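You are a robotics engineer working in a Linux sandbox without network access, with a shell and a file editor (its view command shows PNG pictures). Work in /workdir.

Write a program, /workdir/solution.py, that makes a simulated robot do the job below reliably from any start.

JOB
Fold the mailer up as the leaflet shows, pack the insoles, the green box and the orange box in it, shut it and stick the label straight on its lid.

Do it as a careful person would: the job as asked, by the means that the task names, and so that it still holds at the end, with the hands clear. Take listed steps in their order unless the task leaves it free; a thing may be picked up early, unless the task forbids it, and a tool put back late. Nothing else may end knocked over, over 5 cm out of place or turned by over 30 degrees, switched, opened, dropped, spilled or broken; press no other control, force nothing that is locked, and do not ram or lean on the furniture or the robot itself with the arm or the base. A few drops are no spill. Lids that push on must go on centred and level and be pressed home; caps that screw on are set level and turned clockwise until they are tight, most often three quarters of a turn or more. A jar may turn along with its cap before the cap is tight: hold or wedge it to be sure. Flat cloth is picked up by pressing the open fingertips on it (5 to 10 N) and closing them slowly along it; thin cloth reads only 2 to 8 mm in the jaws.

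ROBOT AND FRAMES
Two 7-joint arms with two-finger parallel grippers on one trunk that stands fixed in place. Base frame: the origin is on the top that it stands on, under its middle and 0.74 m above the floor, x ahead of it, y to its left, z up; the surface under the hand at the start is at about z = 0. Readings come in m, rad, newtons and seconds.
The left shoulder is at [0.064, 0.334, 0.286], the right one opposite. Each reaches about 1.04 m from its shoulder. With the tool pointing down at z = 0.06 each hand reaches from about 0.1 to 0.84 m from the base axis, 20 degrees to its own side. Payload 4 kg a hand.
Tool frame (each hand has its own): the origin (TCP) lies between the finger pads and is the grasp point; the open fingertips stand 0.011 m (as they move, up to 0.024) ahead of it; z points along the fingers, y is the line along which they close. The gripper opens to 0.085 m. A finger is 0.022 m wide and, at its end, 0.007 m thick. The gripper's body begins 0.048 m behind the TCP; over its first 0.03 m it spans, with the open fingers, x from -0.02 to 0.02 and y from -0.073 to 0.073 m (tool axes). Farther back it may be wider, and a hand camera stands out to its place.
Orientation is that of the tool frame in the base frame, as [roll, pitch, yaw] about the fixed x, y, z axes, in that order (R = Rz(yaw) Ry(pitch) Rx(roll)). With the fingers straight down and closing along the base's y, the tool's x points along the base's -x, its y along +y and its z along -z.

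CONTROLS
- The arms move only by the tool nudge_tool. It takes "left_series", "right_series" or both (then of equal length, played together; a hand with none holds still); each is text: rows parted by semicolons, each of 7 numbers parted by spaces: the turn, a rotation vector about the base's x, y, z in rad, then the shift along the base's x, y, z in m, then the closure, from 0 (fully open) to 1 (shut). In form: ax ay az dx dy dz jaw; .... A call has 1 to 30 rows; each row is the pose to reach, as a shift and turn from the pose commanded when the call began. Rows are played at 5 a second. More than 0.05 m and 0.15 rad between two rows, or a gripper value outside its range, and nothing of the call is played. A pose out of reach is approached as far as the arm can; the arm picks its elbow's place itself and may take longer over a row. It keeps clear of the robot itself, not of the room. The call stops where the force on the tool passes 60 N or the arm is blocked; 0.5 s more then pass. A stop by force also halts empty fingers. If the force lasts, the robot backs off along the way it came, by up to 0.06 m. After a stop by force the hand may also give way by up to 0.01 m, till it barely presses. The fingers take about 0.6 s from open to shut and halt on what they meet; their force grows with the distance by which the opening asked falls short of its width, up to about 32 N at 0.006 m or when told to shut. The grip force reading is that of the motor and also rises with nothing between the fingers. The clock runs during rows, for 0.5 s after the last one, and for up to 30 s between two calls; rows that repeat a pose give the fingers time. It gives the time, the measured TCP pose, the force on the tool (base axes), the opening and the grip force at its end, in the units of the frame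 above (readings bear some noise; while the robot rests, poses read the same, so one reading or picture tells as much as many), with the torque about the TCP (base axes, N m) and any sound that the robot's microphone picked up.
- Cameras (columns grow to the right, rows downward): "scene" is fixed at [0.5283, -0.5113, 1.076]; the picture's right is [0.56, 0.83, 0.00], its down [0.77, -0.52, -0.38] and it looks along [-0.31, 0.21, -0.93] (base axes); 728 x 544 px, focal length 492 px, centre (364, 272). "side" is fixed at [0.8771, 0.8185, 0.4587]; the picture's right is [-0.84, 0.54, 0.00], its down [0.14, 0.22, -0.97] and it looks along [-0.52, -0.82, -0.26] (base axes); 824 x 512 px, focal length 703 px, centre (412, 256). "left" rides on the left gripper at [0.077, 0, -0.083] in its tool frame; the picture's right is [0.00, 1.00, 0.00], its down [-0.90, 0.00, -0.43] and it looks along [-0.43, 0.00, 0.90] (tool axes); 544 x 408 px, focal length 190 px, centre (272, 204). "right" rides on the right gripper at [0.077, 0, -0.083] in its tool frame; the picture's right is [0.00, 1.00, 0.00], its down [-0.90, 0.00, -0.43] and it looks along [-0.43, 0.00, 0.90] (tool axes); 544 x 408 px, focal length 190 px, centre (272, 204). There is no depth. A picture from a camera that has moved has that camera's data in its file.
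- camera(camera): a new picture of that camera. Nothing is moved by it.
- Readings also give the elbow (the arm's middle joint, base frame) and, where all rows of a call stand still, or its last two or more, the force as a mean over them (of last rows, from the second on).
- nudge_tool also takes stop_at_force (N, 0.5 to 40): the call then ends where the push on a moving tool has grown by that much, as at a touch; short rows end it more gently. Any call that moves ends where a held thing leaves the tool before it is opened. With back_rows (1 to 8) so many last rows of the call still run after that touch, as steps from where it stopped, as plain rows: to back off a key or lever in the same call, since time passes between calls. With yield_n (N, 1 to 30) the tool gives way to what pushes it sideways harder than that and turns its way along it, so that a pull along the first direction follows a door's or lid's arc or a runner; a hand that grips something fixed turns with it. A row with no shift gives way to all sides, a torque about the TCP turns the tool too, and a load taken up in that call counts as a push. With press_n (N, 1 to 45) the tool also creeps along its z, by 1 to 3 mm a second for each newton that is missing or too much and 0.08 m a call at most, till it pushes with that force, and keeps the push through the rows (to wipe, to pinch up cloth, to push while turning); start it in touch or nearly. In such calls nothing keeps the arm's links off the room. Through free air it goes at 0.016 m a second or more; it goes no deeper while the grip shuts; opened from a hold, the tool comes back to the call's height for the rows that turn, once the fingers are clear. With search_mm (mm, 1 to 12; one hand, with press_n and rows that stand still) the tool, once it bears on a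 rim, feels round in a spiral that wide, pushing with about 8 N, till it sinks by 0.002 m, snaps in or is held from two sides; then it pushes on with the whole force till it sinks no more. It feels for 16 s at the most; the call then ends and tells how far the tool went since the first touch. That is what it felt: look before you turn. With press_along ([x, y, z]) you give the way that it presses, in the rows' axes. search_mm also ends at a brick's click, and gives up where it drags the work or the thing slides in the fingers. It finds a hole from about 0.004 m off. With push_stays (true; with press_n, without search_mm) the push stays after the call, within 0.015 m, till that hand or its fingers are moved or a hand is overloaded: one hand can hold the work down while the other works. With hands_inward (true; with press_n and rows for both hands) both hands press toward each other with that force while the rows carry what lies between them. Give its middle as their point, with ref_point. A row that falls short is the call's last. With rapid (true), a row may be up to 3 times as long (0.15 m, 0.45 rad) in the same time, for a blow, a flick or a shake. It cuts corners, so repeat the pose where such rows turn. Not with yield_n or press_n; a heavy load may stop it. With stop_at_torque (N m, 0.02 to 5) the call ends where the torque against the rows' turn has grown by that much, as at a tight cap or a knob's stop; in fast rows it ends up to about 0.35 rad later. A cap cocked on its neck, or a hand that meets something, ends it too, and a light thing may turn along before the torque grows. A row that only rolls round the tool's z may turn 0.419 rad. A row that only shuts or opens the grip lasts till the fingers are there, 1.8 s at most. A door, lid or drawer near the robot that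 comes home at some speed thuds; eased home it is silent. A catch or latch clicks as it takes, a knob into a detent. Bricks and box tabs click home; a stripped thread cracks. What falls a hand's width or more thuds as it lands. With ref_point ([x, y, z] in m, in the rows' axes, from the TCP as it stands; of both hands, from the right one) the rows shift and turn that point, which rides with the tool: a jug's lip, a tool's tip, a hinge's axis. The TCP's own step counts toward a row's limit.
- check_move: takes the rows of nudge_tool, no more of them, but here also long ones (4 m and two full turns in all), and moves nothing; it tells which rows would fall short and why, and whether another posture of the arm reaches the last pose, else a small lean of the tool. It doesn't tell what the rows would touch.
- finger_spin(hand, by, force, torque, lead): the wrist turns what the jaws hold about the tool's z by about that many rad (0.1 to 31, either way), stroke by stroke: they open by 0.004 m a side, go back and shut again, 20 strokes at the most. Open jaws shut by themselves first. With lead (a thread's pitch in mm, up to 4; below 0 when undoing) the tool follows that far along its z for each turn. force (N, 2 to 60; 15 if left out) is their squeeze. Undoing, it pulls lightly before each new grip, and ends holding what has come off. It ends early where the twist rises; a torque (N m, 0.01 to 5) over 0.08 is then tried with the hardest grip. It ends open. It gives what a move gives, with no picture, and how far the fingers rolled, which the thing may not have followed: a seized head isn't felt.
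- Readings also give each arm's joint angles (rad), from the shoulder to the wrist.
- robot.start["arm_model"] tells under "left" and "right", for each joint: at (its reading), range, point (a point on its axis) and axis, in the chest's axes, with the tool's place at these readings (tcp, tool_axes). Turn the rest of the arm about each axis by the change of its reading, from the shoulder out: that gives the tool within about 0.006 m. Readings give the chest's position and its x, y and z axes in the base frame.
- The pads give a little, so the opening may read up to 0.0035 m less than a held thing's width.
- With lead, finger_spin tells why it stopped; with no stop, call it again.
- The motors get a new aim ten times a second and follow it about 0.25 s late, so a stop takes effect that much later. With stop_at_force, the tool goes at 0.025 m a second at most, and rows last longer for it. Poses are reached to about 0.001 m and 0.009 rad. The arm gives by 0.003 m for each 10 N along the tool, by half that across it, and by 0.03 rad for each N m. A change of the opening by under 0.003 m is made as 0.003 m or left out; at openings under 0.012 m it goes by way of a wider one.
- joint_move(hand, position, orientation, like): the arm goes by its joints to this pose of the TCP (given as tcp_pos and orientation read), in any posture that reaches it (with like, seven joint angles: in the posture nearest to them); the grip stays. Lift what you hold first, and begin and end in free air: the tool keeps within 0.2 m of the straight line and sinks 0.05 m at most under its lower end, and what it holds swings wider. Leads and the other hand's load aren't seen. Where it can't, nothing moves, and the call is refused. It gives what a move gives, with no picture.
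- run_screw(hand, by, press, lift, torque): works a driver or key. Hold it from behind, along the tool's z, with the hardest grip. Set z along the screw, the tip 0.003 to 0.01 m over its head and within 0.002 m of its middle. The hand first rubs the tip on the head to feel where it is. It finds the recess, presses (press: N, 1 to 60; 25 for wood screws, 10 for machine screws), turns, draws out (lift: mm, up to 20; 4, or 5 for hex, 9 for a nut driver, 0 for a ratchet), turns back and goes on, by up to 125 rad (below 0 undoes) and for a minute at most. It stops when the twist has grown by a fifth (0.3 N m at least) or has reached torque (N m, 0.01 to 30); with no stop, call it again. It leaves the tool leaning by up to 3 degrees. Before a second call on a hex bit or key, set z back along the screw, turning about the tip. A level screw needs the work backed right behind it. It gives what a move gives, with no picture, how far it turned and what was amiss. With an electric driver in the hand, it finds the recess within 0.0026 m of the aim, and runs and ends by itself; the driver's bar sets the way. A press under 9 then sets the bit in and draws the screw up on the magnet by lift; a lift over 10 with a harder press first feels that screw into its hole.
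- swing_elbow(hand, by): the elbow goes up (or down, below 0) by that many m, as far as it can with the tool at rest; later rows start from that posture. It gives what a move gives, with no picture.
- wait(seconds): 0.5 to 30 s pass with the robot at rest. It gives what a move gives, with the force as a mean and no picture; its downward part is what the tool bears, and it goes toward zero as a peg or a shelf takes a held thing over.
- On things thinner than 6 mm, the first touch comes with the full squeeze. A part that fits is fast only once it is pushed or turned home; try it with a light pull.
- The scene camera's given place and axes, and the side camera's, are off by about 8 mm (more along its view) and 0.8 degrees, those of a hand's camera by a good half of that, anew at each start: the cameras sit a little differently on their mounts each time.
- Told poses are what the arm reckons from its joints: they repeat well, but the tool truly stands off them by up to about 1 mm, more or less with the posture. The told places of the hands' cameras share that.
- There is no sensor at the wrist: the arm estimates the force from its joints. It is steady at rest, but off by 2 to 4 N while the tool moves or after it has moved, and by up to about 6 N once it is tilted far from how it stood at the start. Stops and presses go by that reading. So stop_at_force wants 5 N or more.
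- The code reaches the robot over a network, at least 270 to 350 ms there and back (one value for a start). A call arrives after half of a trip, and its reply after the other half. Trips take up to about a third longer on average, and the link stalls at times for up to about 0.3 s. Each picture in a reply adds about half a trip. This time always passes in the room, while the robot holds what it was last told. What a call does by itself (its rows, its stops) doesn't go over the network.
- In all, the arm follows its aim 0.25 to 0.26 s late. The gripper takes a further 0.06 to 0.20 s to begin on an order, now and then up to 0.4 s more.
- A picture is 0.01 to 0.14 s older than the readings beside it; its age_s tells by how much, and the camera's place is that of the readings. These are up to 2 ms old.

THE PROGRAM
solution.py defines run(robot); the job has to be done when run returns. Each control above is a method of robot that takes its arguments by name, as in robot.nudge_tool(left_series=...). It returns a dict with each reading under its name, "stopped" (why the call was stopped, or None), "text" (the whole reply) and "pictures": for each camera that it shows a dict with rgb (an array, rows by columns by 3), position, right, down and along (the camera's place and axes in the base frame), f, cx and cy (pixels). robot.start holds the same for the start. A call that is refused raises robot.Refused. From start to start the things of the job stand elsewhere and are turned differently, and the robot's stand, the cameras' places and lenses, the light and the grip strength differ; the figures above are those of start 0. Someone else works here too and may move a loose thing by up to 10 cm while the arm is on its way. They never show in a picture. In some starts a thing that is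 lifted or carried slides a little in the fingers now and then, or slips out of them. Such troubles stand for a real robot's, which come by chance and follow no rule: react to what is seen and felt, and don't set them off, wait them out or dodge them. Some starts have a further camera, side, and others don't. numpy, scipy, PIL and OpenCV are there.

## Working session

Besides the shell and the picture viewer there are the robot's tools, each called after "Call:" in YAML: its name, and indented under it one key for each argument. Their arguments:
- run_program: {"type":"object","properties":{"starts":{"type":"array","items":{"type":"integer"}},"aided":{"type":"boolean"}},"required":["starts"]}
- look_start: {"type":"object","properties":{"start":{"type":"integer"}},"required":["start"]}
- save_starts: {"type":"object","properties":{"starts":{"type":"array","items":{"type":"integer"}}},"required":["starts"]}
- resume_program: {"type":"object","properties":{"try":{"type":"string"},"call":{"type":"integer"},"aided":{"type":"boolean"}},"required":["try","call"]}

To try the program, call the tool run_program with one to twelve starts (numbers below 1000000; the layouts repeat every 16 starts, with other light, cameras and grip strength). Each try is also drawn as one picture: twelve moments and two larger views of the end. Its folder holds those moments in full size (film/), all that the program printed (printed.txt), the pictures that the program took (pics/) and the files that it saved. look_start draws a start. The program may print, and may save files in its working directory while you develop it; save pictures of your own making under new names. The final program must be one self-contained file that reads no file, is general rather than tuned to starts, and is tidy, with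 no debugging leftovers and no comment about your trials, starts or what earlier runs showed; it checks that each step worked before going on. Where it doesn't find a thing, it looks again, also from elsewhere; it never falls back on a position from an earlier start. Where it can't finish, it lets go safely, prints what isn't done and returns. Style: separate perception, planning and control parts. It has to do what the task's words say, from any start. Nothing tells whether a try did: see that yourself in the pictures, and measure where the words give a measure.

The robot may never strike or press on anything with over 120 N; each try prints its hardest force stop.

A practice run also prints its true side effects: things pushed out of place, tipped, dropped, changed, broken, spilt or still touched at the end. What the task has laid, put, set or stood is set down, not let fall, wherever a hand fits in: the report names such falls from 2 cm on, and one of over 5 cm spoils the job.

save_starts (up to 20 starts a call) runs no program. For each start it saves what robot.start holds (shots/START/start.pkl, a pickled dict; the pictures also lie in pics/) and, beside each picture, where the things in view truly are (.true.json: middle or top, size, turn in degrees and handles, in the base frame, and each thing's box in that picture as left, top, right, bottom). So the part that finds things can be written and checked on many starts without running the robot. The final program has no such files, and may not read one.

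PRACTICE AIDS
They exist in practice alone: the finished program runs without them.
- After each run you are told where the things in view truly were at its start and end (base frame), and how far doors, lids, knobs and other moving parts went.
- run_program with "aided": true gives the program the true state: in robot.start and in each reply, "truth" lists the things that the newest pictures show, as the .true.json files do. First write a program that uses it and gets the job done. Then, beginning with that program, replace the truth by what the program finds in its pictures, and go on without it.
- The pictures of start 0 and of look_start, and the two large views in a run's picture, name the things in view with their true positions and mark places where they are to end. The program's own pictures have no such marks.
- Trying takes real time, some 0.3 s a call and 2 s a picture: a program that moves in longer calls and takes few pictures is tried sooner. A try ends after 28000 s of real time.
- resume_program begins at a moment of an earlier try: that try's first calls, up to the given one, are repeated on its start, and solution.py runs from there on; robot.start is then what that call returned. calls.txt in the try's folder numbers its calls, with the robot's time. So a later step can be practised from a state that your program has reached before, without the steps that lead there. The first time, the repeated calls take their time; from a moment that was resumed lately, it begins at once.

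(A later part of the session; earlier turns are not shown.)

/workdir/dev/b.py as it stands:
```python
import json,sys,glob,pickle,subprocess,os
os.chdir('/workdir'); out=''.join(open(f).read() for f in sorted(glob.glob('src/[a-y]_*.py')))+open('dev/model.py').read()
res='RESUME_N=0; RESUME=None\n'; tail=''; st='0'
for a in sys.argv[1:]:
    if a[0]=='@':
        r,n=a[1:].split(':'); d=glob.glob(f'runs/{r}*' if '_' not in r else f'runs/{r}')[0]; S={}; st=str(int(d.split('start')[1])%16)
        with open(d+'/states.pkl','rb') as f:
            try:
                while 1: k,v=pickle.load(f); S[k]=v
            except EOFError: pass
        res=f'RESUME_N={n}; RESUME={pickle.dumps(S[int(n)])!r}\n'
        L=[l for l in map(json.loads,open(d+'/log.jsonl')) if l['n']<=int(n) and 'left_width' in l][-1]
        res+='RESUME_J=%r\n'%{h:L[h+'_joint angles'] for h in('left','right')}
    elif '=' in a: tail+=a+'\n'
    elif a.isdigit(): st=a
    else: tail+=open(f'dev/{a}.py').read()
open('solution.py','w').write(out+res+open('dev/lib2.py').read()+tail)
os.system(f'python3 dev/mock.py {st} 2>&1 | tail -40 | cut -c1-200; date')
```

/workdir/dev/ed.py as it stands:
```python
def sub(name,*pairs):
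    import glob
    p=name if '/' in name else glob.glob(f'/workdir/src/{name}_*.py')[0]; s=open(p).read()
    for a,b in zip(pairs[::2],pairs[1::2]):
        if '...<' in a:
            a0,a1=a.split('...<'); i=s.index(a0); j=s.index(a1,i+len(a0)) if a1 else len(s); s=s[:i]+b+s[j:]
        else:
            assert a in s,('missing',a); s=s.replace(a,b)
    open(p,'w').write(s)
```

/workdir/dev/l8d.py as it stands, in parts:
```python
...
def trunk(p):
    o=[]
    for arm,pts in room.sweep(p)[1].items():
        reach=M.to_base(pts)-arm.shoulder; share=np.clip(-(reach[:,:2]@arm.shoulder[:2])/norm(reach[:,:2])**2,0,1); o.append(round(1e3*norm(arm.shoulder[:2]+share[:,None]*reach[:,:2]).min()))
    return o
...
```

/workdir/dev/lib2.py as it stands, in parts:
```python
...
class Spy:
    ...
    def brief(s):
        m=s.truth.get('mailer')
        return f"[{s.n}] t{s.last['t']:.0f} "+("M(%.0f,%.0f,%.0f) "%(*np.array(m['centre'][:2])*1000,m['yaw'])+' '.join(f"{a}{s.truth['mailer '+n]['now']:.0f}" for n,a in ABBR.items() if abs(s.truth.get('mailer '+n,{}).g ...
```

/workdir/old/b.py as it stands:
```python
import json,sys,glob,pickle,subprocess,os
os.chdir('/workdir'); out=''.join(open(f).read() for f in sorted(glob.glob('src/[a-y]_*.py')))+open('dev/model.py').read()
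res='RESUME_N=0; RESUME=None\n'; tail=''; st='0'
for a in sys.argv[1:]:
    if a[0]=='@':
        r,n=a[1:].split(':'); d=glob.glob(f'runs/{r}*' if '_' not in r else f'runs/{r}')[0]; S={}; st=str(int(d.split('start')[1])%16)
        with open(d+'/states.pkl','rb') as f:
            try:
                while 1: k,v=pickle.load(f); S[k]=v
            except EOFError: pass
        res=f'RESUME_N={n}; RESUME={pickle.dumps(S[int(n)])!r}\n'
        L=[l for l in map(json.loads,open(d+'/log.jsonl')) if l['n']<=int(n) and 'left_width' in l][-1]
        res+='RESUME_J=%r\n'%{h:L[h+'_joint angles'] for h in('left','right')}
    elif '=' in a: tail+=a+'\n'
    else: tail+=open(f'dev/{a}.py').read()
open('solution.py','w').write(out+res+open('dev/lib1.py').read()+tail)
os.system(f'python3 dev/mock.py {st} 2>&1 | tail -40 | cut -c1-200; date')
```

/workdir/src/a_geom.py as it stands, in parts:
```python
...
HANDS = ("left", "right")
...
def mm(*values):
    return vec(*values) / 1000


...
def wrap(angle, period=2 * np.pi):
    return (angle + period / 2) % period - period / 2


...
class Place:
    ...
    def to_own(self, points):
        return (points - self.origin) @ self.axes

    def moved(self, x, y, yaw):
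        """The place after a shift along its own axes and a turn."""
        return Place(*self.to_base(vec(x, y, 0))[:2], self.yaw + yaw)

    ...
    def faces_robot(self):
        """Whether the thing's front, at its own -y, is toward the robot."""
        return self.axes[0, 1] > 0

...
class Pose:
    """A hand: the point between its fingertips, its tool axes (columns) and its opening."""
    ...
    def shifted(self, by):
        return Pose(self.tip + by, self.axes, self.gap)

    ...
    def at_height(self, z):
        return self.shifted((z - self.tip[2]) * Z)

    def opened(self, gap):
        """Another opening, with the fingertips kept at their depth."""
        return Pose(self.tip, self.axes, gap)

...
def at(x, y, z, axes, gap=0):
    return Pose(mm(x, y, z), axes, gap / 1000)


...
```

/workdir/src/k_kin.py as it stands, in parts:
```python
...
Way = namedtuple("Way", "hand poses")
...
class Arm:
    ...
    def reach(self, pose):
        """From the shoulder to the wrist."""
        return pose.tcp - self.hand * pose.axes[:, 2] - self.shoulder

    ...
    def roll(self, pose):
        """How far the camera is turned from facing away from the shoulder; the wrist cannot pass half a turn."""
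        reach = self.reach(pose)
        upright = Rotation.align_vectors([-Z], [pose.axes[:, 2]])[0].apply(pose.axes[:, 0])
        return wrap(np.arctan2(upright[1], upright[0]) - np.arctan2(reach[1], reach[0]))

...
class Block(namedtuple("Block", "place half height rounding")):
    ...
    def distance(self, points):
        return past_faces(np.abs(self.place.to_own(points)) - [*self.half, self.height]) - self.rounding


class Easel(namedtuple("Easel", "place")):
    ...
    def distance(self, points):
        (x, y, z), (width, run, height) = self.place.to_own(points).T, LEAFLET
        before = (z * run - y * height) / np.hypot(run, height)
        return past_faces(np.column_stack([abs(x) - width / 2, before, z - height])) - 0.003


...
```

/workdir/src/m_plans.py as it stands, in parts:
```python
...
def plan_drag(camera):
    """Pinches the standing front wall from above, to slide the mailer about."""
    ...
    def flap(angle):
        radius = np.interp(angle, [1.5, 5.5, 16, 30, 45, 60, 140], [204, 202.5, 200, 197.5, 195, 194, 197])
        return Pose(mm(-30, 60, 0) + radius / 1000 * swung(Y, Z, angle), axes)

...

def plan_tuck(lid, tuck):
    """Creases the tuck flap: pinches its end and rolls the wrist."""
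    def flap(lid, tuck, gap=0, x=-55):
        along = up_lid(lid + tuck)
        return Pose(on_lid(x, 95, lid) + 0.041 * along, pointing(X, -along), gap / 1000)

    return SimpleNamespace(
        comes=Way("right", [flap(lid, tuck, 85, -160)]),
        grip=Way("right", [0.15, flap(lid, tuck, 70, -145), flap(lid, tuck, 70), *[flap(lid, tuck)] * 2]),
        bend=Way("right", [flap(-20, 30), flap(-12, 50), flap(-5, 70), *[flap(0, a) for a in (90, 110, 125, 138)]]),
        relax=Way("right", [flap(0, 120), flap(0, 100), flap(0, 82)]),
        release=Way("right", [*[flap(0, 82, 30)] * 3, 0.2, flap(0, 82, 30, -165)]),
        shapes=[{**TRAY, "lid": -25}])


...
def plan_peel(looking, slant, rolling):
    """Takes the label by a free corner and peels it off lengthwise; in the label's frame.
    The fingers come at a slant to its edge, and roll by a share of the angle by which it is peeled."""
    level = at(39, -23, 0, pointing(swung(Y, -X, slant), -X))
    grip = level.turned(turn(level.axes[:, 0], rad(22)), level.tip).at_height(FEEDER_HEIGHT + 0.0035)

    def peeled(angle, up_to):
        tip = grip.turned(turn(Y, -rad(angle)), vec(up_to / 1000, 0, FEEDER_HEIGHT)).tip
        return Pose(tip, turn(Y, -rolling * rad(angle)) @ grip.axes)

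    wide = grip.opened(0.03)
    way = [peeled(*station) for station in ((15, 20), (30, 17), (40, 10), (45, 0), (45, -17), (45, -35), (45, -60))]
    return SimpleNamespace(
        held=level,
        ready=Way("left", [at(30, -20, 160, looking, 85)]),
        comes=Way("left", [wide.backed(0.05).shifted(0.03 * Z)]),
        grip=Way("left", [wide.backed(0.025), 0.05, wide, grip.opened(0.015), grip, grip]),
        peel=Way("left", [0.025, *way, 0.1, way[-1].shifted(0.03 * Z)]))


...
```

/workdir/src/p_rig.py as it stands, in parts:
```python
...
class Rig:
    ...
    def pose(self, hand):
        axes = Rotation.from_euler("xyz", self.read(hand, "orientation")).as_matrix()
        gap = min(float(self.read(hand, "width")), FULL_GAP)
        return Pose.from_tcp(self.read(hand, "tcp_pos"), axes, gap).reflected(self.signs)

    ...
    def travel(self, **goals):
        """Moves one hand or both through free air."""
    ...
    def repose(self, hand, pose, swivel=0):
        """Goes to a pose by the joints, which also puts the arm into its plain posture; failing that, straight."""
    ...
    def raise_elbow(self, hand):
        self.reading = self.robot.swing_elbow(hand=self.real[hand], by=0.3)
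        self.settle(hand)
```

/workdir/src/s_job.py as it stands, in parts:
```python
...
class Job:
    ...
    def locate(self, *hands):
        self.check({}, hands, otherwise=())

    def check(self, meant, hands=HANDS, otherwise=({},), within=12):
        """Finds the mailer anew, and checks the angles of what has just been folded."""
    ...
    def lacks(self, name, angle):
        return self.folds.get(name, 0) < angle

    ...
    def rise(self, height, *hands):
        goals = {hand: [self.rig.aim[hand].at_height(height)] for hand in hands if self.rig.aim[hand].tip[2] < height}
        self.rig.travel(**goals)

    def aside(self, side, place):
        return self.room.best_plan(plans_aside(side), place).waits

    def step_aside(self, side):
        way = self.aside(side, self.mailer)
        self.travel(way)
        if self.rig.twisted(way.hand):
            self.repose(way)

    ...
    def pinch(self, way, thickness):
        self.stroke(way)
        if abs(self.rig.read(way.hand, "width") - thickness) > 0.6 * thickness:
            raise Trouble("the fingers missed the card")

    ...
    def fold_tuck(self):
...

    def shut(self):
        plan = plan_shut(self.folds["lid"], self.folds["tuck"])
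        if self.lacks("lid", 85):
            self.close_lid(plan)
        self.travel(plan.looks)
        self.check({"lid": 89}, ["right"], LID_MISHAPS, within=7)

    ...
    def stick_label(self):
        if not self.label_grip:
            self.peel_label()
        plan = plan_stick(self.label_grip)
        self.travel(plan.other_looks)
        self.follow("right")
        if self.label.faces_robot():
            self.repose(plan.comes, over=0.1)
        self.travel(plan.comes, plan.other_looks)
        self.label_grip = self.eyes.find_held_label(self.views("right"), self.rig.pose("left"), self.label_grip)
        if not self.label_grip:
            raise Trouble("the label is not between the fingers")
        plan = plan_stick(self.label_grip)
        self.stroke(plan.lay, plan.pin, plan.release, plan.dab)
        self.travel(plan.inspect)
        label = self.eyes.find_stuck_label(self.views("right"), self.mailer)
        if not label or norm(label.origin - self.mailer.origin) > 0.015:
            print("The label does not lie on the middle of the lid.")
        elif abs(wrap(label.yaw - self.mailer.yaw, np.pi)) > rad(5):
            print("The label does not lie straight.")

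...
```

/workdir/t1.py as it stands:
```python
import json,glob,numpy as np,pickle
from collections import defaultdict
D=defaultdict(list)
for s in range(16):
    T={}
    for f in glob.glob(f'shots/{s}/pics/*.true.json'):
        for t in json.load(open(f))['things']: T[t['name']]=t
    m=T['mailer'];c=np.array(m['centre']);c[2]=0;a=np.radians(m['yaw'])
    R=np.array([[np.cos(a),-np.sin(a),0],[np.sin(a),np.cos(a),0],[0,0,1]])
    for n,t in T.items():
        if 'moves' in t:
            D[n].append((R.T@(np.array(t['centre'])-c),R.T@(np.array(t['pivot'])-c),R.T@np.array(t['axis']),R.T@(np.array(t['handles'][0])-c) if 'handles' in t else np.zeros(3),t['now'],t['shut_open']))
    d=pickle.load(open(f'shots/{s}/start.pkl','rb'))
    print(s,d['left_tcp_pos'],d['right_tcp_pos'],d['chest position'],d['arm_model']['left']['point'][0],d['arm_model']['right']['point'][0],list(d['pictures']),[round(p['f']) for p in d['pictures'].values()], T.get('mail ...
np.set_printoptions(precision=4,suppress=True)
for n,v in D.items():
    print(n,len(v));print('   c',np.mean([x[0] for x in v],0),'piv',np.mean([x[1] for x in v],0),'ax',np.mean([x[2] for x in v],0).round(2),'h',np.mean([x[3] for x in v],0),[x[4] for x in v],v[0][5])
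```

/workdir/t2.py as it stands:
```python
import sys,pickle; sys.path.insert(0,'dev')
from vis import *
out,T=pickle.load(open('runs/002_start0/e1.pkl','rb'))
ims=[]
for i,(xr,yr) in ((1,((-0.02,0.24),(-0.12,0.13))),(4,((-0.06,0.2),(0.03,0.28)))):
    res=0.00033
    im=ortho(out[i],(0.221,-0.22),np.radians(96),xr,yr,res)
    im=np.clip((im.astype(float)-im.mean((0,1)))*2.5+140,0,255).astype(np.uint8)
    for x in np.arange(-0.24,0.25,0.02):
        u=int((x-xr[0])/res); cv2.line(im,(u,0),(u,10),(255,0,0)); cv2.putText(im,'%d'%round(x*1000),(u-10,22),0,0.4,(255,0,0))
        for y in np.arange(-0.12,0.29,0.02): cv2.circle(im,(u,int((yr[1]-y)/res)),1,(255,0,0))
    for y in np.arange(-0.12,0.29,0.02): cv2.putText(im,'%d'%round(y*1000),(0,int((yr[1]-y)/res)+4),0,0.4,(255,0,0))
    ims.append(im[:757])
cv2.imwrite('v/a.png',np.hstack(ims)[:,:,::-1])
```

View /workdir/runs/080_start104/film.png

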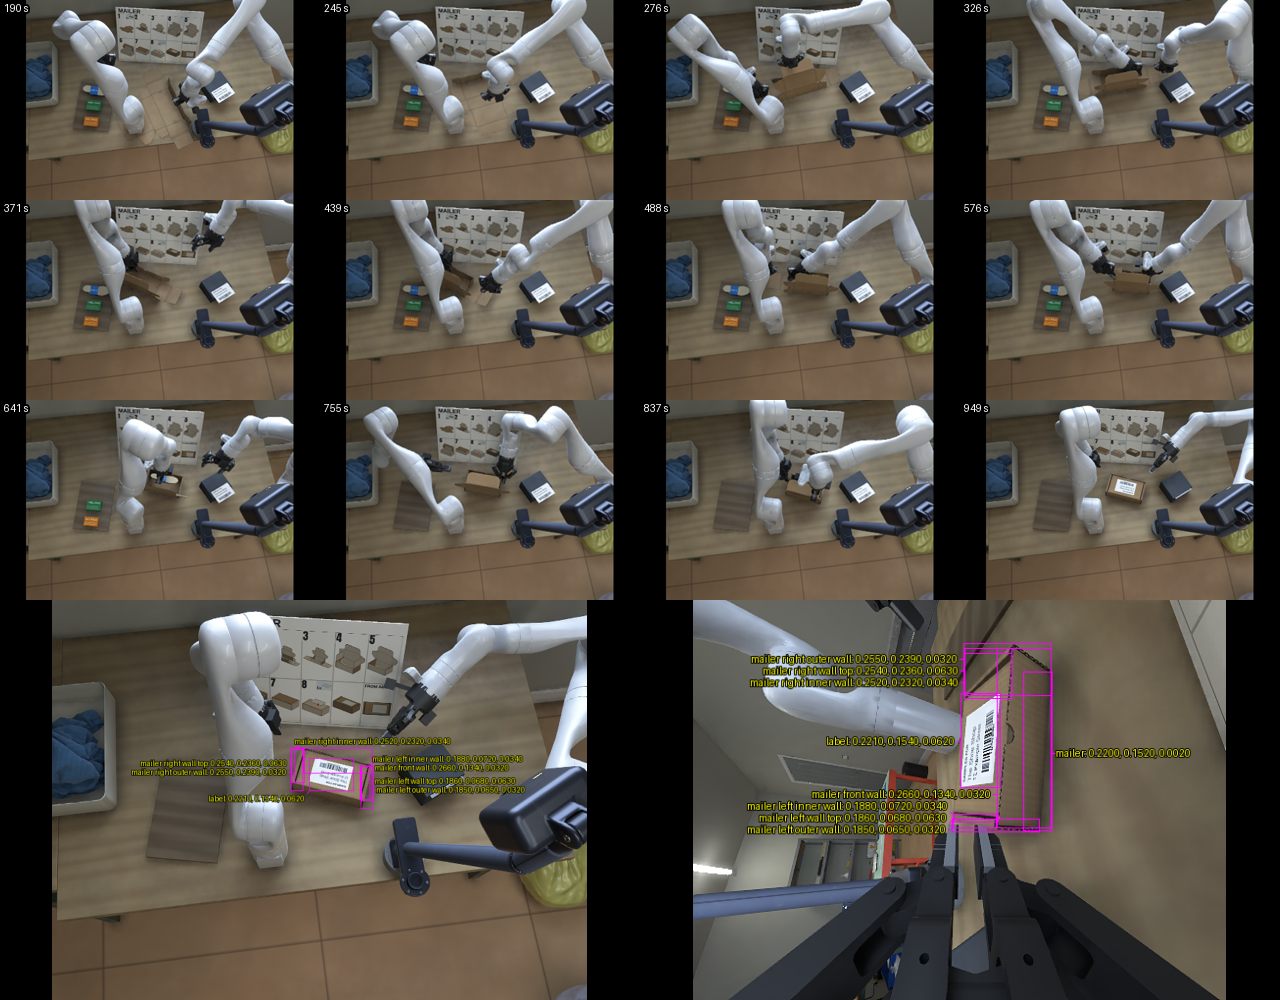

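```bash
cd /workdir && cat > /tmp/e.py <<'E'
from ed import sub
sub('s','''        if label.faces_robot():
            self.repose(plan.ready, place=label, over=0.08)
''','','''            self.repose(plan.comes, over=0.1)
''','''            self.travel(Way("left", [plan.comes.poses[0].at_height(0.19)]))
''')
E
PYTHONPATH=dev python3 /tmp/e.py; python3 dev/b.py real @079_start104:312 FROM=10 TRIES=2 >/dev/null; JV=right python3 dev/mock.py 8 2>&1 | cut -c1-120
```

```text
peel_label [ 0.55  0.39 -0.67  1.81  0.27  1.04 -0.17]
peel_label:comes [2.49 0.86 0.01 2.09 0.62 1.34 1.69]
peel_label:grip [2.44 0.99 0.05 2.18 0.72 1.14 1.59]
peel_label:peel [2.62 0.51 0.11 2.45 0.71 1.15 1.34]
REACH right stick_label 0.194 0.367
JOINT right stick_label j 1 -2.85 j6 0.01
stick_label [ 5.9   1.12 -1.16  2.11 -0.38  0.59  0.78]
JOINT right stick_label:comes j 1 -3.06 j6 0.4
stick_label:comes [ 6.11  1.33 -1.08  2.03 -0.35  0.4   0.85]
JOINT right stick_label:lay j 1 -3.06 j6 0.38
stick_label:lay [ 6.12  1.41 -1.03  2.   -0.31  0.39  0.9 ]
JOINT right stick_label:release j 1 -3.06 j6 0.38
stick_label:release [ 5.91  1.26 -1.01  2.   -0.28  0.65  0.88]
NEAR mailer leaflet right stick_label:release -0.002 row 14 16 pt 298 299
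10:333 11:335 dict_values(['249,-178,79', '277,-180,86', '291,-310,127', '291,-310,127', '255,-120,103', '255,-120,102',
[335] t61 M(220,152,68) F89 B89 L91 K89 Ef+90 Eb+90 O+90 T+83 I+96 W+91 Ef-89 Eb-89 O-90 T-84 I-95 W-92
mock ok, t 61
```

```bash
cd /workdir && cat > /tmp/e.py <<'E'
from ed import sub
sub('s','''        self.label_grip = plan.held
''','''        self.label_grip = plan.held
        if label.faces_robot():
            self.rig.travel(left=[past_trunk(self.rig.aim["left"])])
''','''        if self.label.faces_robot():
            self.travel(Way("left", [plan.comes.poses[0].at_height(0.19)]))
''','')
sub('m','''def plan_stick(''','''def past_trunk(pose):
    """Where the left hand stands upright on its way forward from between its shoulder and the trunk."""
    return at(170, 40, 210, upright(pose.axes))


def plan_stick(''')
sub('a','''def leaning(''','''def upright(axes):
    """Tool axes tilted the shortest way until the fingers point down."""
    return Rotation.align_vectors([-Z], [axes[:, 2]])[0].as_matrix() @ axes


def leaning(''')
sub('k','''        reach = self.reach(pose)
        upright = Rotation.align_vectors([-Z], [pose.axes[:, 2]])[0].apply(pose.axes[:, 0])
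        return wrap(np.arctan2(upright[1], upright[0])''','''        reach, camera = self.reach(pose), upright(pose.axes)[:, 0]
        return wrap(np.arctan2(camera[1], camera[0])''')
E
PYTHONPATH=dev python3 /tmp/e.py; python3 dev/b.py real @079_start104:312 FROM=10 TRIES=2 >/dev/null; JV=right python3 dev/mock.py 8 2>&1 | cut -c1-120
```

```text
peel_label [ 0.55  0.39 -0.67  1.81  0.27  1.04 -0.17]
peel_label:comes [2.49 0.86 0.01 2.09 0.62 1.34 1.69]
peel_label:grip [2.44 0.99 0.05 2.18 0.72 1.14 1.59]
peel_label:peel [2.62 0.51 0.11 2.45 0.71 1.15 1.34]
JOINT right peel_label j 7 -2.24 j6 0.9
peel_label [1.88 0.18 0.24 2.08 0.39 1.13 4.6 ]
POLE right peel_label 0.029
JOINT right peel_label j 7 -1.47 j6 1.03
peel_label [ 1.74  0.09  0.58  2.03 -0.06  1.03  3.36]
JOINT right stick_label:comes j 7 -2.84 j6 0.03
stick_label:comes [ 2.82 -1.77  1.6   2.08  1.02  0.63  5.86]
JOINT right stick_label:lay j 7 -2.89 j6 0.62
stick_label:lay [ 2.8  -1.86  1.66  2.05  1.05  0.64  5.94]
JOINT right stick_label:release j 7 -2.99 j6 0.63
stick_label:release [ 2.59 -1.83  1.52  2.05  0.87  0.88  6.05]
NEAR mailer leaflet right stick_label:release -0.002 row 14 16 pt 298 299
10:334 11:336 dict_values(['249,-178,79', '277,-180,86', '291,-310,127', '291,-310,127', '255,-120,103', '255,-120,102',
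[336] t68 M(220,152,68) F89 B89 L91 K89 Ef+90 Eb+90 O+90 T+83 I+96 W+91 Ef-89 Eb-89 O-90 T-84 I-95 W-92
mock ok, t 68
```

```bash
cd /workdir && cat > /tmp/e.py <<'E'
from ed import sub
sub('s','self.rig.travel(left=[past_trunk(self.rig.aim["left"])])','self.travel(plan.leaves, place=label)',
'''        self.travel(plan.comes, plan.other_looks)
''','''        self.travel(plan.comes, plan.other_looks)
        if self.label.faces_robot():
            self.rig.raise_elbow("left")
''')
sub('m','''def past_trunk...<def plan_stick(''','','''        peel=Way("left", [0.025, *way, 0.1, way[-1].shifted(0.03 * Z)]))''','''        peel=Way("left", [0.025, *way, 0.1, way[-1].shifted(0.03 * Z)]),
        leaves=Way("left", [at(30, -20, 230, looking)]))''')
E
PYTHONPATH=dev python3 /tmp/e.py; python3 dev/b.py real @079_start104:312 FROM=10 TRIES=2 >/dev/null; JV=right python3 dev/mock.py 8 2>&1 | cut -c1-120
```

```text
peel_label [ 0.55  0.39 -0.67  1.81  0.27  1.04 -0.17]
peel_label:comes [2.49 0.86 0.01 2.09 0.62 1.34 1.69]
peel_label:grip [2.44 0.99 0.05 2.18 0.72 1.14 1.59]
peel_label:peel [2.62 0.51 0.11 2.45 0.71 1.15 1.34]
peel_label:leaves [ 2.34 -0.28  0.51  2.28  0.45  1.1  -1.61]
stick_label:comes [ 2.82 -1.72  1.65  2.08  0.93  0.57 -0.35]
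stick_label:lay [ 0.49  1.01  0.    2.02 -1.4   1.21  1.79]
stick_label:release [ 0.33  0.9   0.1   2.02 -1.17  1.35  1.72]
NEAR mailer leaflet right stick_label:release -0.002 row 14 16 pt 298 299
10:334 11:336 dict_values(['249,-178,79', '277,-180,86', '291,-310,127', '291,-310,127', '255,-120,103', '255,-120,102',
[336] t65 M(220,152,68) F89 B89 L91 K89 Ef+90 Eb+90 O+90 T+83 I+96 W+91 Ef-89 Eb-89 O-90 T-84 I-95 W-92
mock ok, t 65
```

Call:
resume_program:
  try: "079_start104"
  call: 312
  aided: true

```text
start 104: the program ran to its end; ended at 950 s after 24 calls; force stops 0; side effects: none; picture: runs/081_start104/film.png
truly, at the start (base frame, m): mailer middle [0.103, 0.165, 0.002], turned -75.0 degrees; insoles middle [0.259, 0.509, 0.017], turned -102.0 degrees; mailer inside top [0.107, 0.166, 0.003], turned -75.0 degrees; green box middle [0.18, 0.526, 0.017], turned -102.0 degrees; orange box middle [0.097, 0.544, 0.017], turned -102.0 degrees; label middle [0.152, -0.126, 0.075], turned -65.0 degrees; mailer leaflet middle [0.482, 0.157, 0.133], turned -100.0 degrees; mailer right lid wing middle [0.282, 0.105, 0.002], turned to 0.0 degrees (shut 90.0, open 0.0); label feeder middle [0.197, -0.105, 0.038], turned -65.0 degrees; mailer right back ear middle [0.207, 0.078, 0.002], turned to 0.0 degrees (shut 90.0, open 0.0); mailer right inner wall middle [0.153, -0.019, 0.002], turned to -0.0 degrees (shut 90.0, open 0.0); mailer tuck flap middle [0.327, 0.225, 0.002], turned to -0.0 degrees (shut 90.0, open 0.0); mailer right wall top middle [0.144, 0.013, 0.002], turned to -0.0 degrees (shut 90.0, open 0.0); mailer lid middle [0.255, 0.206, 0.002], turned to -0.0 degrees (shut 90.0, open 0.0); mailer right outer wall middle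 [0.135, 0.045, 0.002], turned to -0.0 degrees (shut 90.0, open 0.0); mailer back wall middle [0.18, 0.186, 0.002], turned to -0.0 degrees (shut 90.0, open 0.0)
truly, at the end (base frame, m): mailer middle [0.22, 0.152, 0.002], turned 68.0 degrees; label middle [0.221, 0.154, 0.062], turned 68.0 degrees; mailer right wall top middle [0.254, 0.236, 0.063], turned to 83.4 degrees (shut 90.0, open 0.0); mailer right outer wall middle [0.255, 0.239, 0.032], turned to 89.6 degrees (shut 90.0, open 0.0); mailer right inner wall middle [0.252, 0.232, 0.034], turned to 95.9 degrees (shut 90.0, open 0.0); mailer left wall top middle [0.185, 0.069, 0.063], turned to 84.3 degrees (shut 90.0, open 0.0); mailer left outer wall middle [0.184, 0.066, 0.032], turned to 89.6 degrees (shut 90.0, open 0.0); mailer left inner wall middle [0.187, 0.072, 0.034], turned to 95.0 degrees (shut 90.0, open 0.0); mailer front wall middle [0.265, 0.133, 0.032], turned to 89.2 degrees (shut 90.0, open 0.0); mailer tuck flap middle [0.263, 0.135, 0.031], turned to 88.1 degrees (shut 90.0, open 0.0); label feeder middle [0.197, -0.105, 0.038], turned -65.0 degrees; mailer lid middle [0.219, 0.152, 0.06], turned to 91.5 degrees (shut 90.0, open 0.0); mailer back wall middle [0.175, 0.171, 0.032], turned to 91.2 degrees (shut 90.0, open 0.0); mailer leaflet middle [0.482, 0.157, 0.133], turned -100.0 degrees; goods board middle [0.185, 0.525, 0.005], turned -102.0 degrees; right-foot fibre board middle [0.309, -0.001, -0.182], turned -90.0 degrees
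truly, parts that move: mailer right lid wing turns from 90 (shut) to 0 (open) degrees: 0 at the start, 0 to 90.9 on the way, 90.9 at the end; mailer right back ear turns from 90 (shut) to 0 (open) degrees: 0 at the start, 0 to 0 on the way, 0 at the end; mailer right inner wall turns from 90 (shut) to 0 (open) degrees: -0 at the start, -0 to 95.9 on the way, 95.9 at the end; mailer tuck flap turns from 90 (shut) to 0 (open) degrees: -0 at the start, -0 to 89 on the way, 88.1 at the end; mailer right wall top turns from 90 (shut) to 0 (open) degrees: -0 at the start, -0 to 83.4 on the way, 83.4 at the end; mailer lid turns from 90 (shut) to 0 (open) degrees: -0 at the start, -0 to 91.5 on the way, 91.5 at the end; mailer right outer wall turns from 90 (shut) to 0 (open) degrees: -0 at the start, -0 to 89.6 on the way, 89.6 at the end; mailer back wall turns from 90 (shut) to 0 (open) degrees: -0 at the start, -0 to 91.3 on the way, 91.2 at the end
  held -0.8,-2.8,-1.0  stuck -0.8,-1.4,0.0
10:334 11:336 dict_values(['249,-178,79', '277,-180,86', '291,-310,127', '291,-310,127', '255,-120,103', '255,-120,102', '279,-183,88', '255,-160,109', '252,-158,107', '242,-254,90', '219,-156,113', '386,-174,-80'])
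[336] t949 M(220,152,68) F89 B91 L92 K88 Ef+90 Eb+90 O+90 T+83 I+96 W+91 Ef-89 Eb-89 O-90 T-84 I-95 W-92
minsup 0.59 maxerr [1.7 0.8 0. ]
```

```bash
cd /workdir && cp -r src src_bak6 && cat dev/t1.py dev/t2.py dev/drop.py; for n in 0 1 2 3 4 5 6 7 9 10 11 12 13 14 15; do echo -n "L$n: "; python3 dev/b.py real $n | grep -v "^CLOSE lift_edge\|UTC" | sed 's/[0-9]*:[0-9][0-9]* //g' | tr '\n' '|' | cut -c1-420; echo; done
```

```text
def stepwise(s,j,way,cams=('scene',),skip=0):
    sp=0.1
    for k,p in enumerate(way.poses):
        if not isinstance(p,Pose): sp=p; continue
        j.rig.move(way.hand,j.mailer.carry([p]),sp)
        if k>=skip:
            for c in cams: s.camera(camera=c)
            print(k,s.brief(),(j.rig.read(way.hand,'force')@j.mailer.axes).round(0),'w%.1f'%(j.rig.read(way.hand,'width')*1e3))
def badroll(s,j):
    try: j.roll_wall(1,plan_roll(1)); print('no failure')
    except Trouble as e: print(e); print(s.brief()); j.rig.let_go(); j.survey()
def drop(j,k,where):
    """lets goods k fall at a place: where(j) gives base xy of the tip"""
    g=GOODS[k]; put=j.pick_up(g).opened(j.held_width()).squeezing(); a=j.rig.aim['right']; p=where(j,a,put); j.rig.travel(right=p); a=j.rig.aim['right']
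    j.rig.move('right',[Pose.from_tcp(a.tcp,a.axes,0.075)]*5); j.rig.robot.camera(camera='right'); t=j.rig.robot.truth[g.name]; print('dropped',g.name,t['centre'],t['yaw'],t['tilt'],t['foot_top_z'])
def packs(j,k,where):
    state=[0]
    def step():
        state[0]+=1
        if state[0]==1: drop(j,k,where); raise Trouble('dropped')
        j.pack(GOODS[k])
    print(j.attempt('pack',step),j.rig.robot.n)
    for g in GOODS: t=j.rig.robot.truth[g.name]; print('  ',g.name,t['centre'],t['yaw'],t['tilt'],t['foot_top_z'],end='')
    print()
def near(k,d): return lambda j,a,put:[a.shifted(d*unit(j.goods[GOODS[k+1]].place.origin-j.goods[GOODS[k]].place.origin))]
def box(x,y=0): return lambda j,a,put:j.mailer.carry([put.at_height(0.1).shifted(mm(-200,-15,0)),put.at_height(0.1).shifted(mm(x,y,0))])
def rim(j,k,x):
    old=j.follow; g=GOODS[k]
    def f(h):
        j.follow=old; a=j.mailer.own_pose(j.rig.aim['right']); j.travel(Way('right',[Pose(mm(x,0,100),a.axes,0)])); a=j.rig.aim['right']
        j.rig.move('right',[Pose.from_tcp(a.tcp,a.axes,0.075)]*5); j.rig.robot.camera(camera='right'); t=j.rig.robot.truth[g.name]; print('dropped',g.name,j.mailer.to_own(vec(*t['centre'])),t['yaw'],t['tilt'],t['foot_top_z'])
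    j.follow=f; print(j.attempt('pack',partial(j.pack,g)),j.rig.robot.brief()[:30])
    for g in GOODS[:k+1]: t=j.rig.robot.truth[g.name]; print('  ',g.name,j.rig.robot.place().to_own(vec(*t['centre'])),t['yaw'],t['tilt'],t['foot_top_z'],end='')
    print()
L0: NEAR label left lift_edge:lift 0.008 row 4 20 pt 70 299|[274] t552 M(221,-220,96) |mock ok, t 552|

L1: [286] t558 M(157,-172,106) |mock ok, t 558|

L2: [274] t539 M(194,-166,98) |mock ok, t 539|

L3: NEAR label left crease:bend 0.002 row 1 13 pt 54 299|[274] t539 M(228,-204,115) |mock ok, t 539|

L4: CLOSE slide 0.004 0.073|NEAR label left lift_edge:lift 0.007 row 4 20 pt 69 299|[276] t549 M(222,-276,87) |mock ok, t 549|

L5: [275] t544 M(187,-134,55) |mock ok, t 544|

L6:   ROUTE 216,-170,72 280,-150,90 14 ends o-1 /  straight o-1 eased o-1|[286] t559 M(216,-170,72) |mock ok, t 559|

L7:   ROUTE 197,-252,80 286,-168,90 19 ends f12 /  straight f-10 eased f12|[275] t555 M(197,-252,80) |mock ok, t 555|

L9:   ROUTE 208,-274,117 288,-161,84 26 ends  /  straight f-5 eased |[275] t557 M(208,-274,117) |mock ok, t 557|

L10: [275] t552 M(211,-173,65) |mock ok, t 552|

L11: NEAR label left lift_edge:worker_comes 0.003 row 7 10 pt 27 299|NEAR label left lift_edge:lift -0.002 row 4 20 pt 70 299|[276] t555 M(221,-190,127) |mock ok, t 555|

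L12:   ROUTE 223,-235,81 286,-168,89 14 ends f1 /  straight f1 eased f1|NEAR label left fold_ears:ear.comes 0.008 row 7 8 pt 0 299|NEAR label left crease:bend 0.006 row 0 13 pt 0 299|[275] t543 M(223,-235,81) |mock ok, t 543|

L13: NEAR label left crease:bend 0.002 row 1 13 pt 54 299|[274] t539 M(214,-193,73) |mock ok, t 539|

L14: [276] t556 M(222,-173,75) |mock ok, t 556|

L15: [287] t572 M(152,-175,79) |mock ok, t 572|
```

```bash
cd /workdir && python3 dev/b.py real 4 | head -5; python3 dev/pl.py 0 4 11 12
```

```text
CLOSE lift_edge:lift 0.008 0.011
0:22 CLOSE slide 0.004 0.073
1:55 NEAR label left lift_edge:lift 0.007 row 4 20 pt 69 299
2:99 3:144 4:161 5:178 6:195 7:223 8:239 9:255 10:274 11:276 [276] t549 M(222,-276,87) 
mock ok, t 549
0  280,-160, 90| 280,-160, 89| 284,-164, 89| 255,-120,103| 255,-120,103| 255,-160, 92| 255,-150,112| 255,-184, 88| 250,-150,108|peel0 7s
4  280,-160, 90| 280,-160, 89| 284,-182, 90| 255,-120,103| 255,-120,103| 255,-160, 92| 255,-150,112| 254,-210, 88| 250,-150,108|peel0 7s
11  280,-160, 90| 282,-160, 85| 290,-182, 90| 255,-120,103| 255,-120,103| 255,-160, 92| 255,-150,112| 262,-202, 88| 250,-150,108|peel0 6s
12  286,-168, 89| 280,-160, 89| 297,-167, 80!2:1| 255,-120,103!2:1| 255,-120,103!1:1| 255,-160, 92| 255,-150,112| 255,-180, 73| 250,-150,108|peel0 6sdate: write error: Broken pipe
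```

```bash
cd /workdir && cat > /tmp/e.py <<'E'
from ed import sub
sub('s','''        if self.places[stage].distance(self.mailer) > 0.011:
            plan = plan_drag(-X)
            self.rise(0.1, *HANDS)
            self.travel(self.aside(-1, self.places[stage]), place=self.places[stage])
''','''        goal = self.places[stage]
        if goal.distance(self.mailer) > 0.011:
            plan, rightmost = plan_drag(-X), goal.moved(min(0, goal.to_own(self.mailer.origin)[0] + 0.06), 0, 0)
            self.rise(0.1, *HANDS)
            self.travel(self.aside(-1, rightmost), place=rightmost)
''')
E
PYTHONPATH=dev python3 /tmp/e.py; cat > dev/t2.py <<'E'
def badroll(s,j):
    rw=j.roll_wall; done=set()
    def f(side,roll):
        if side not in done:
            done.add(side); roll=copy.copy(roll); h=roll.pinch.hand
            roll.pinch=roll.rock_in=roll.rock_out=Way(h,[roll.curl.poses[-1]])
        try: rw(side,roll)
        finally: print(s.brief())
    j.roll_wall=f
E
python3 dev/b.py real t2 @072_start650009:86 FROM=2 TO=3 TRIES=3 'DO="badroll(s,j); j.rig.let_go(); j.survey()"'; python3 dev/lg.py 072_650009 82-88
```

```text
[117] t61 M(305,-168,78) F90 B78 K23 Ef+92 Eb+93 I+22 Ef--7 Eb--15
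2:123 [157] t145 M(305,-168,78) F90 B78 K23 Ef+92 Eb+93 I+22 Ef--7 Eb--15
3:167 [167] t162 M(305,-168,78) F90 B78 K23 Ef+92 Eb+93 I+22 Ef--7 Eb--15
mock ok, t 162
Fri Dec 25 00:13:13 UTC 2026
## 072_start650009
82 bend M=305,-168,2,78,0 F=90 B=78 K=23 Ef+=161 Eb+=93 I+=22 Ef-=-7 Eb-=-15 lw=0.0 r=-6,-0,14 rw=2.9
84 relax Ef+=92
88 roll.right_back B=88
```

Call:
resume_program:
  try: "072_start650009"
  call: 86
  aided: true

```text
start 650009: the program ran to its end; ended at 584 s after 152 calls; force stops 0; side effects: none; picture: runs/082_start650009/film.png
truly, at the start (base frame, m): mailer middle [0.208, -0.274, 0.002], turned 117.0 degrees; insoles middle [0.094, -0.622, 0.017], turned 92.0 degrees; mailer inside top [0.205, -0.276, 0.003], turned 117.0 degrees; green box middle [0.175, -0.62, 0.017], turned 92.0 degrees; orange box middle [0.26, -0.618, 0.017], turned 92.0 degrees; label middle [0.201, 0.096, 0.075], turned 104.0 degrees; goods board middle [0.17, -0.62, 0.005], turned 92.0 degrees; mailer right front ear middle [0.227, -0.14, 0.002], turned to -0.0 degrees (shut 90.0, open 0.0); work t-shirt middle [-0.052, -0.882, 0.048], its own corners (two of the hem, then the upper outer ends) [[-0.061, -0.788, 0.008], [-0.033, -0.892, 0.006], [-0.181, -0.801, 0.016], [0.007, -0.813, 0.005]], the middle of its top edge [-0.085, -0.992, 0.008], 12% lying open; mailer front wall middle [0.279, -0.238, 0.002], turned to 0.0 degrees (shut 90.0, open 0.0); label feeder middle [0.153, 0.084, 0.038], turned 104.0 degrees; laundry tub middle [-0.075, -0.89, 0.043], turned -180.0 degrees; mailer right outer wall middle [0.151, -0.164, 0.002], turned to -0.0 degrees (shut 90.0, open 0.0); mailer right wall top middle [0.136, -0.134, 0.002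], turned to -0.0 degrees (shut 90.0, open 0.0); mailer left lid wing middle [0.116, -0.439, 0.002], turned to 0.0 degrees (shut 90.0, open 0.0); mailer right inner wall middle [0.121, -0.105, 0.002], turned to -0.0 degrees (shut 90.0, open 0.0)
truly, at the end (base frame, m): mailer middle [0.253, -0.157, 0.002], turned 93.0 degrees; insoles middle [0.094, -0.622, 0.017], turned 92.0 degrees; mailer inside top [0.249, -0.157, 0.003], turned 93.0 degrees; green box middle [0.175, -0.62, 0.017], turned 92.0 degrees; orange box middle [0.26, -0.618, 0.017], turned 92.0 degrees; label middle [0.201, 0.096, 0.075], turned 104.0 degrees; mailer left wall top middle [0.258, -0.247, 0.063], turned to 82.2 degrees (shut 90.0, open 0.0); mailer left front ear middle [0.285, -0.245, 0.03], turned to 89.4 degrees (shut 90.0, open 0.0); mailer right wall top middle [0.248, -0.067, 0.063], turned to 83.6 degrees (shut 90.0, open 0.0); mailer left outer wall middle [0.258, -0.25, 0.032], turned to 89.6 degrees (shut 90.0, open 0.0); mailer left inner wall middle [0.258, -0.243, 0.034], turned to 97.0 degrees (shut 90.0, open 0.0); mailer right front ear middle [0.275, -0.065, 0.03], turned to 89.4 degrees (shut 90.0, open 0.0); mailer right outer wall middle [0.248, -0.063, 0.032], turned to 89.6 degrees (shut 90.0, open 0.0); mailer right inner wall middle [0.248, -0.071, 0.034], turned to 95.7 degrees (shut 90.0, open 0.0); mailer right lid wing middle [0.178, -0.057, 0.106], turned to 1.2 degrees (shut 90.0, open 0.0); mailer left lid wing middle [0.19, -0.265, 0.105], turned to 0.2 degrees (shut 90.0, open 0.0)
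truly, parts that move: mailer right front ear turns from 90 (shut) to 0 (open) degrees: -0 at the start, -20.7 to 161 on the way, 89.4 at the end; mailer front wall turns from 90 (shut) to 0 (open) degrees: 0 at the start, 0 to 143.9 on the way, 90.2 at the end; mailer right outer wall turns from 90 (shut) to 0 (open) degrees: -0 at the start, -0 to 90.5 on the way, 89.6 at the end; mailer right wall top turns from 90 (shut) to 0 (open) degrees: -0 at the start, -7.4 to 99 on the way, 83.6 at the end; mailer left lid wing turns from 90 (shut) to 0 (open) degrees: 0 at the start, 0 to 0.3 on the way, 0.2 at the end; mailer right inner wall turns from 90 (shut) to 0 (open) degrees: -0 at the start, -0 to 110.6 on the way, 95.7 at the end; mailer left inner wall turns from 90 (shut) to 0 (open) degrees: -0 at the start, -0 to 111.1 on the way, 97 at the end; mailer left wall top turns from 90 (shut) to 0 (open) degrees: -0 at the start, -7.8 to 98.8 on the way, 82.2 at the end
  LOOK 98 take_station 0.39:69 0.39:69 err -0.2,-0.2,-0.0
[119] t294 M(303,-167,77) F90 B87 K23 Ef+89 Eb+89 O+51 T+56 I+31 Ef--7 Eb--15
While trying to fold the first side in: the fold ('outer', 1) is at 51 degrees; the fold ('top', 1) is at 48 degrees; the fold ('inner', 1) is at 40 degrees
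[153] t383 M(300,-165,77) F90 B88 K23 Ef+89 Eb+90 O+90 T+84 I+96 Ef--7 Eb--15
2:159 [196] t479 M(253,-116,101) F90 B90 K23 Ef+89 Eb+89 O+90 T+84 I+96 Ef-95 Eb-94 O-51 T-57 I-31
While trying to fold the second side in: the fold ('outer', -1) is at 52 degrees; the fold ('top', -1) is at 50 degrees; the fold ('inner', -1) is at 39 degrees
[228] t562 M(252,-111,102) F90 B90 K22 Ef+89 Eb+89 O+90 T+84 I+96 Ef-90 Eb-90 O-90 T-82 I-97
3:238 [238] t582 M(253,-157,93) F90 B89 L-24 K22 Ef+89 Eb+89 O+90 T+84 I+96 Ef-89 Eb-90 O-90 T-82 I-97
minsup 0.39 maxerr [0.9 0.9 0.4]
```

```bash
cd /workdir && grep -ho "[0-9]*:[0-9][0-9][0-9] " runs/074_start720001/printed.txt | tr -d '\n'; cat >> dev/t2.py <<'E'
def badshut(s,j,modes):
    cl=j.close_lid
    def f(plan):
        if modes:
            m=modes.pop(0); plan=copy.copy(plan)
            if m=='wide': plan.guide=Way('left',[Pose(p.tip-p.axes[:,1]*np.sign(p.axes[1,1])*.011,p.axes,min(p.gap+.022,.085)) if isinstance(p,Pose) else p for p in plan.guide.poses]); rd=j.rig.read; j.rig.read=lambda h,n:np.array(.03) if n=='width' and sys._getframe(1).f_code.co_name=='close_lid' else rd(h,n)
            if m=='short': plan.bend=Way('left',[plan.guide.poses[-1]]); plan.relax=Way('left',[plan.guide.poses[-1].opened(.06)]*3+[plan.guide.poses[-1].opened(.06).at_height(.2)])
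        try: cl(plan)
        finally: vars(j.rig).pop('read',0); s.camera(camera='right'); print(s.brief())
    j.close_lid=f
E
python3 dev/b.py real t2 @074_start720001:249 FROM=9 TO=9 TRIES=4 'DO="badshut(s,j,[\"wide\",\"short\"])"'
```

```text
2:112 3:159 4:176 5:193 6:210 7:237 8:253 9:270 10:289 11:291 [264] t35 M(256,-180,88) F90 B89 L-14 K80 Ef+89 Eb+90 O+90 T+75 I+104 W+92 Ef-89 Eb-89 O-90 T-85 I-96 W-91
9:266 [266] t36 M(256,-180,88) F90 B89 L-14 K80 Ef+89 Eb+90 O+90 T+75 I+104 W+92 Ef-89 Eb-89 O-90 T-85 I-96 W-91
mock ok, t 36
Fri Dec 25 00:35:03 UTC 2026
```

```bash
cd /workdir && python3 dev/b.py real t2 @074_start720001:253 FROM=9 TO=9 TRIES=4 'DO="badshut(s,j,[\"wide\",\"short\"])"'
```

```text
[268] t35 M(250,-149,102) F90 B89 L-13 K79 Ef+89 Eb+90 O+90 T+75 I+104 W+92 Ef-89 Eb-89 O-90 T-84 I-95 W-91
9:270 [270] t36 M(250,-149,102) F90 B89 L-13 K79 Ef+89 Eb+90 O+90 T+75 I+104 W+92 Ef-89 Eb-89 O-90 T-84 I-95 W-91
mock ok, t 36
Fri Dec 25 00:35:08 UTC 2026
```

Call:
resume_program:
  try: "074_start720001"
  call: 253
  aided: true

```text
start 720001: the program ran to its end; ended at 884 s after 117 calls; force stops 0; side effects: none; picture: runs/083_start720001/film.png
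truly, at the start (base frame, m): mailer middle [0.157, -0.172, 0.002], turned 106.0 degrees; insoles middle [0.182, -0.628, 0.017], turned -173.0 degrees; mailer inside top [0.153, -0.173, 0.003], turned 106.0 degrees; green box middle [0.173, -0.548, 0.017], turned -173.0 degrees; orange box middle [0.163, -0.463, 0.017], turned -173.0 degrees; label middle [0.107, 0.163, 0.075], turned 62.0 degrees; work t-shirt middle [-0.102, -0.782, 0.048], its own corners (two of the hem, then the upper outer ends) [[-0.111, -0.688, 0.008], [-0.083, -0.792, 0.006], [-0.231, -0.701, 0.016], [-0.043, -0.713, 0.005]], the middle of its top edge [-0.135, -0.892, 0.008], 12% lying open; laundry tub middle [-0.125, -0.79, 0.043], turned -180.0 degrees; goods board middle [0.173, -0.553, 0.005], turned -173.0 degrees; mailer front wall middle [0.233, -0.15, 0.002], turned to 0.0 degrees (shut 90.0, open 0.0)
truly, at the end (base frame, m): mailer middle [0.234, -0.149, 0.002], turned 105.0 degrees; insoles middle [0.235, -0.15, 0.011], turned -69.0 degrees; mailer inside top [0.23, -0.15, 0.003], turned 105.0 degrees; green box middle [0.232, -0.148, 0.027], turned -75.0 degrees; orange box middle [0.234, -0.15, 0.043], turned -74.0 degrees; label middle [0.107, 0.163, 0.075], turned 62.0 degrees; mailer tuck flap middle [0.29, -0.135, 0.121], turned to 17.3 degrees (shut 90.0, open 0.0); mailer lid middle [0.226, -0.151, 0.088], turned to 56.0 degrees (shut 90.0, open 0.0); mailer right lid wing middle [0.217, -0.07, 0.07], turned to 91.4 degrees (shut 90.0, open 0.0); mailer right wall top middle [0.211, -0.062, 0.064], turned to 74.4 degrees (shut 90.0, open 0.0); mailer left lid wing middle [0.259, -0.227, 0.07], turned to 90.7 degrees (shut 90.0, open 0.0); mailer left wall top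 middle [0.257, -0.237, 0.063], turned to 85.6 degrees (shut 90.0, open 0.0); mailer front wall middle [0.282, -0.137, 0.032], turned to 89.5 degrees (shut 90.0, open 0.0); mailer right inner wall middle [0.212, -0.066, 0.035], turned to 104.7 degrees (shut 90.0, open 0.0); mailer right front ear middle [0.238, -0.055, 0.031], turned to 89.4 degrees (shut 90.0, open 0.0); mailer right outer wall middle [0.21, -0.059, 0.032], turned to 89.8 degrees (shut 90.0, open 0.0)
truly, parts that move: mailer front wall turns from 90 (shut) to 0 (open) degrees: 0 at the start, 0 to 145.9 on the way, 89.5 at the end; mailer left inner wall turns from 90 (shut) to 0 (open) degrees: -0 at the start, -0 to 118.1 on the way, 93.7 at the end; mailer left wall top turns from 90 (shut) to 0 (open) degrees: -0 at the start, -1.1 to 98.7 on the way, 85.6 at the end; mailer left front ear turns from 90 (shut) to 0 (open) degrees: -0 at the start, -26.3 to 162 on the way, 90 at the end; mailer left outer wall turns from 90 (shut) to 0 (open) degrees: -0 at the start, -0.1 to 90.5 on the way, 89.6 at the end; mailer left back ear turns from 90 (shut) to 0 (open) degrees: 0 at the start, -33 to 163 on the way, 90 at the end; mailer right front ear turns from 90 (shut) to 0 (open) degrees: -0 at the start, -26.3 to 166.5 on the way, 89.4 at the end; mailer right outer wall turns from 90 (shut) to 0 (open) degrees: -0 at the start, -0 to 90.7 on the way, 89.8 at the end
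  STOP 267 crease:relax row 5 (left hand): the held thing left the tool; the commanded pose is now the 
[270] t643 M(237,-152,106) F90 B89 L56 K9 Ef+90 Eb+90 O+90 T+75 I+104 W+91 Ef-90 Eb-90 O-90 T-85 I-94 W-91
While trying to shut the lid: the fold lid is at 55 degrees
[300] t718 M(237,-151,106) F90 B91 L56 K18 Ef+89 Eb+89 O+90 T+74 I+105 W+91 Ef-90 Eb-90 O-90 T-85 I-94 W-91
While trying to shut the lid: the fold lid is at 56 degrees
  STOP 328 crease:relax row 3 (left hand): the held thing left the tool; the commanded pose is now the 
[331] t794 M(236,-151,106) F90 B91 L56 K17 Ef+90 Eb+90 O+90 T+74 I+105 W+91 Ef-90 Eb-90 O-90 T-86 I-94 W-91
While trying to shut the lid: the fold lid is at 55 degrees
  STOP 359 crease:relax row 3 (left hand): the held thing left the tool; the commanded pose is now the 
[362] t870 M(234,-149,105) F90 B91 L56 K17 Ef+89 Eb+90 O+90 T+74 I+105 W+91 Ef-90 Eb-90 O-90 T-86 I-94 W-91
While trying to shut the lid: the fold lid is at 55 degrees
GAVE UP
[370] t884 M(234,-149,105) F90 B91 L56 K17 Ef+89 Eb+90 O+90 T+74 I+105 W+91 Ef-90 Eb-90 O-90 T-86 I-94 W-91
minsup 0.46 maxerr [1.9 2.4 0.7]
```

```bash
cd /workdir && cat > /tmp/e.py <<'E'
from ed import sub
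sub('m','''        bend=Way("right", [flap(-20, 30), flap(-12, 50), flap(-5, 70), *[flap(0, a) for a in (90, 110, 125, 138)]]),
''','''        bend=Way("right", [*[flap(angle, tuck) for angle in np.arange(lid - 15, -20, -15)],
                           flap(-20, 30), flap(-12, 50), flap(-5, 70),
                           *[flap(0, angle) for angle in (90, 110, 125, 138)]]),
''','''def plan_tuck(lid''','''def plan_steady():
    """Holds the tray by a finger on its side wall, where the lid is in the way of a grip."""
    press = at(97, -10, 62, leaning(21, -12))
    return SimpleNamespace(
        comes=Way("left", [press.shifted(mm(40, -30, 50)), press.shifted(0.025 * Z)]),
        hold=Way("left", [press]))


def plan_tuck(lid''')
sub('s','''    def shut(self):
''','''    def refold_tuck(self):
        plan = plan_steady()
        self.step_aside(-1)
        self.travel(plan.comes)
        self.locate()
        self.hold(plan.hold, 25, slant=0.5)
        self.fold_tuck()
        self.rise(0.1, "left")
        self.step_aside(-1)
        self.check({"lid": 10, "tuck": 82}, within=25)

    def shut(self):
        if self.lacks("tuck", 45):
            self.refold_tuck()
''')
E
PYTHONPATH=dev python3 /tmp/e.py; python3 dev/b.py real t2 @083_start720001:273 FROM=9 TO=9 TRIES=3 'DO="badshut(s,j,[\"short\"]); print(j.folds[\"tuck\"]); j.survey()"'; python3 dev/lg.py 083_720001 268-276; sed -n 270,276p runs/083_start720001/calls.txt
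```

```text
10.938042662098006
[313] t86 M(237,-152,106) F90 B89 L56 K9 Ef+90 Eb+90 O+90 T+74 I+104 W+91 Ef-90 Eb-90 O-90 T-85 I-94 W-91
9:315 [315] t87 M(237,-152,106) F90 B89 L56 K9 Ef+90 Eb+90 O+90 T+74 I+104 W+91 Ef-90 Eb-90 O-90 T-85 I-94 W-91
mock ok, t 87
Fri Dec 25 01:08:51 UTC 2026
## 083_start720001
268 relax M=237,-152,2,106,0 F=90 B=89 L=56 K=9 Ef+=90 T+=75 W+=91 Ef-=91 Eb-=91 O-=90 T-=85 I-=94 W-=91 r=-5,2,36 rw=0.0
269 close_lid r=0,0,-0
270 643.5 s camera
271 645.7 s nudge_tool
272 646.0 s camera
273 649.7 s nudge_tool
274 651.8 s nudge_tool
275 653.2 s nudge_tool
276 654.6 s nudge_tool
```

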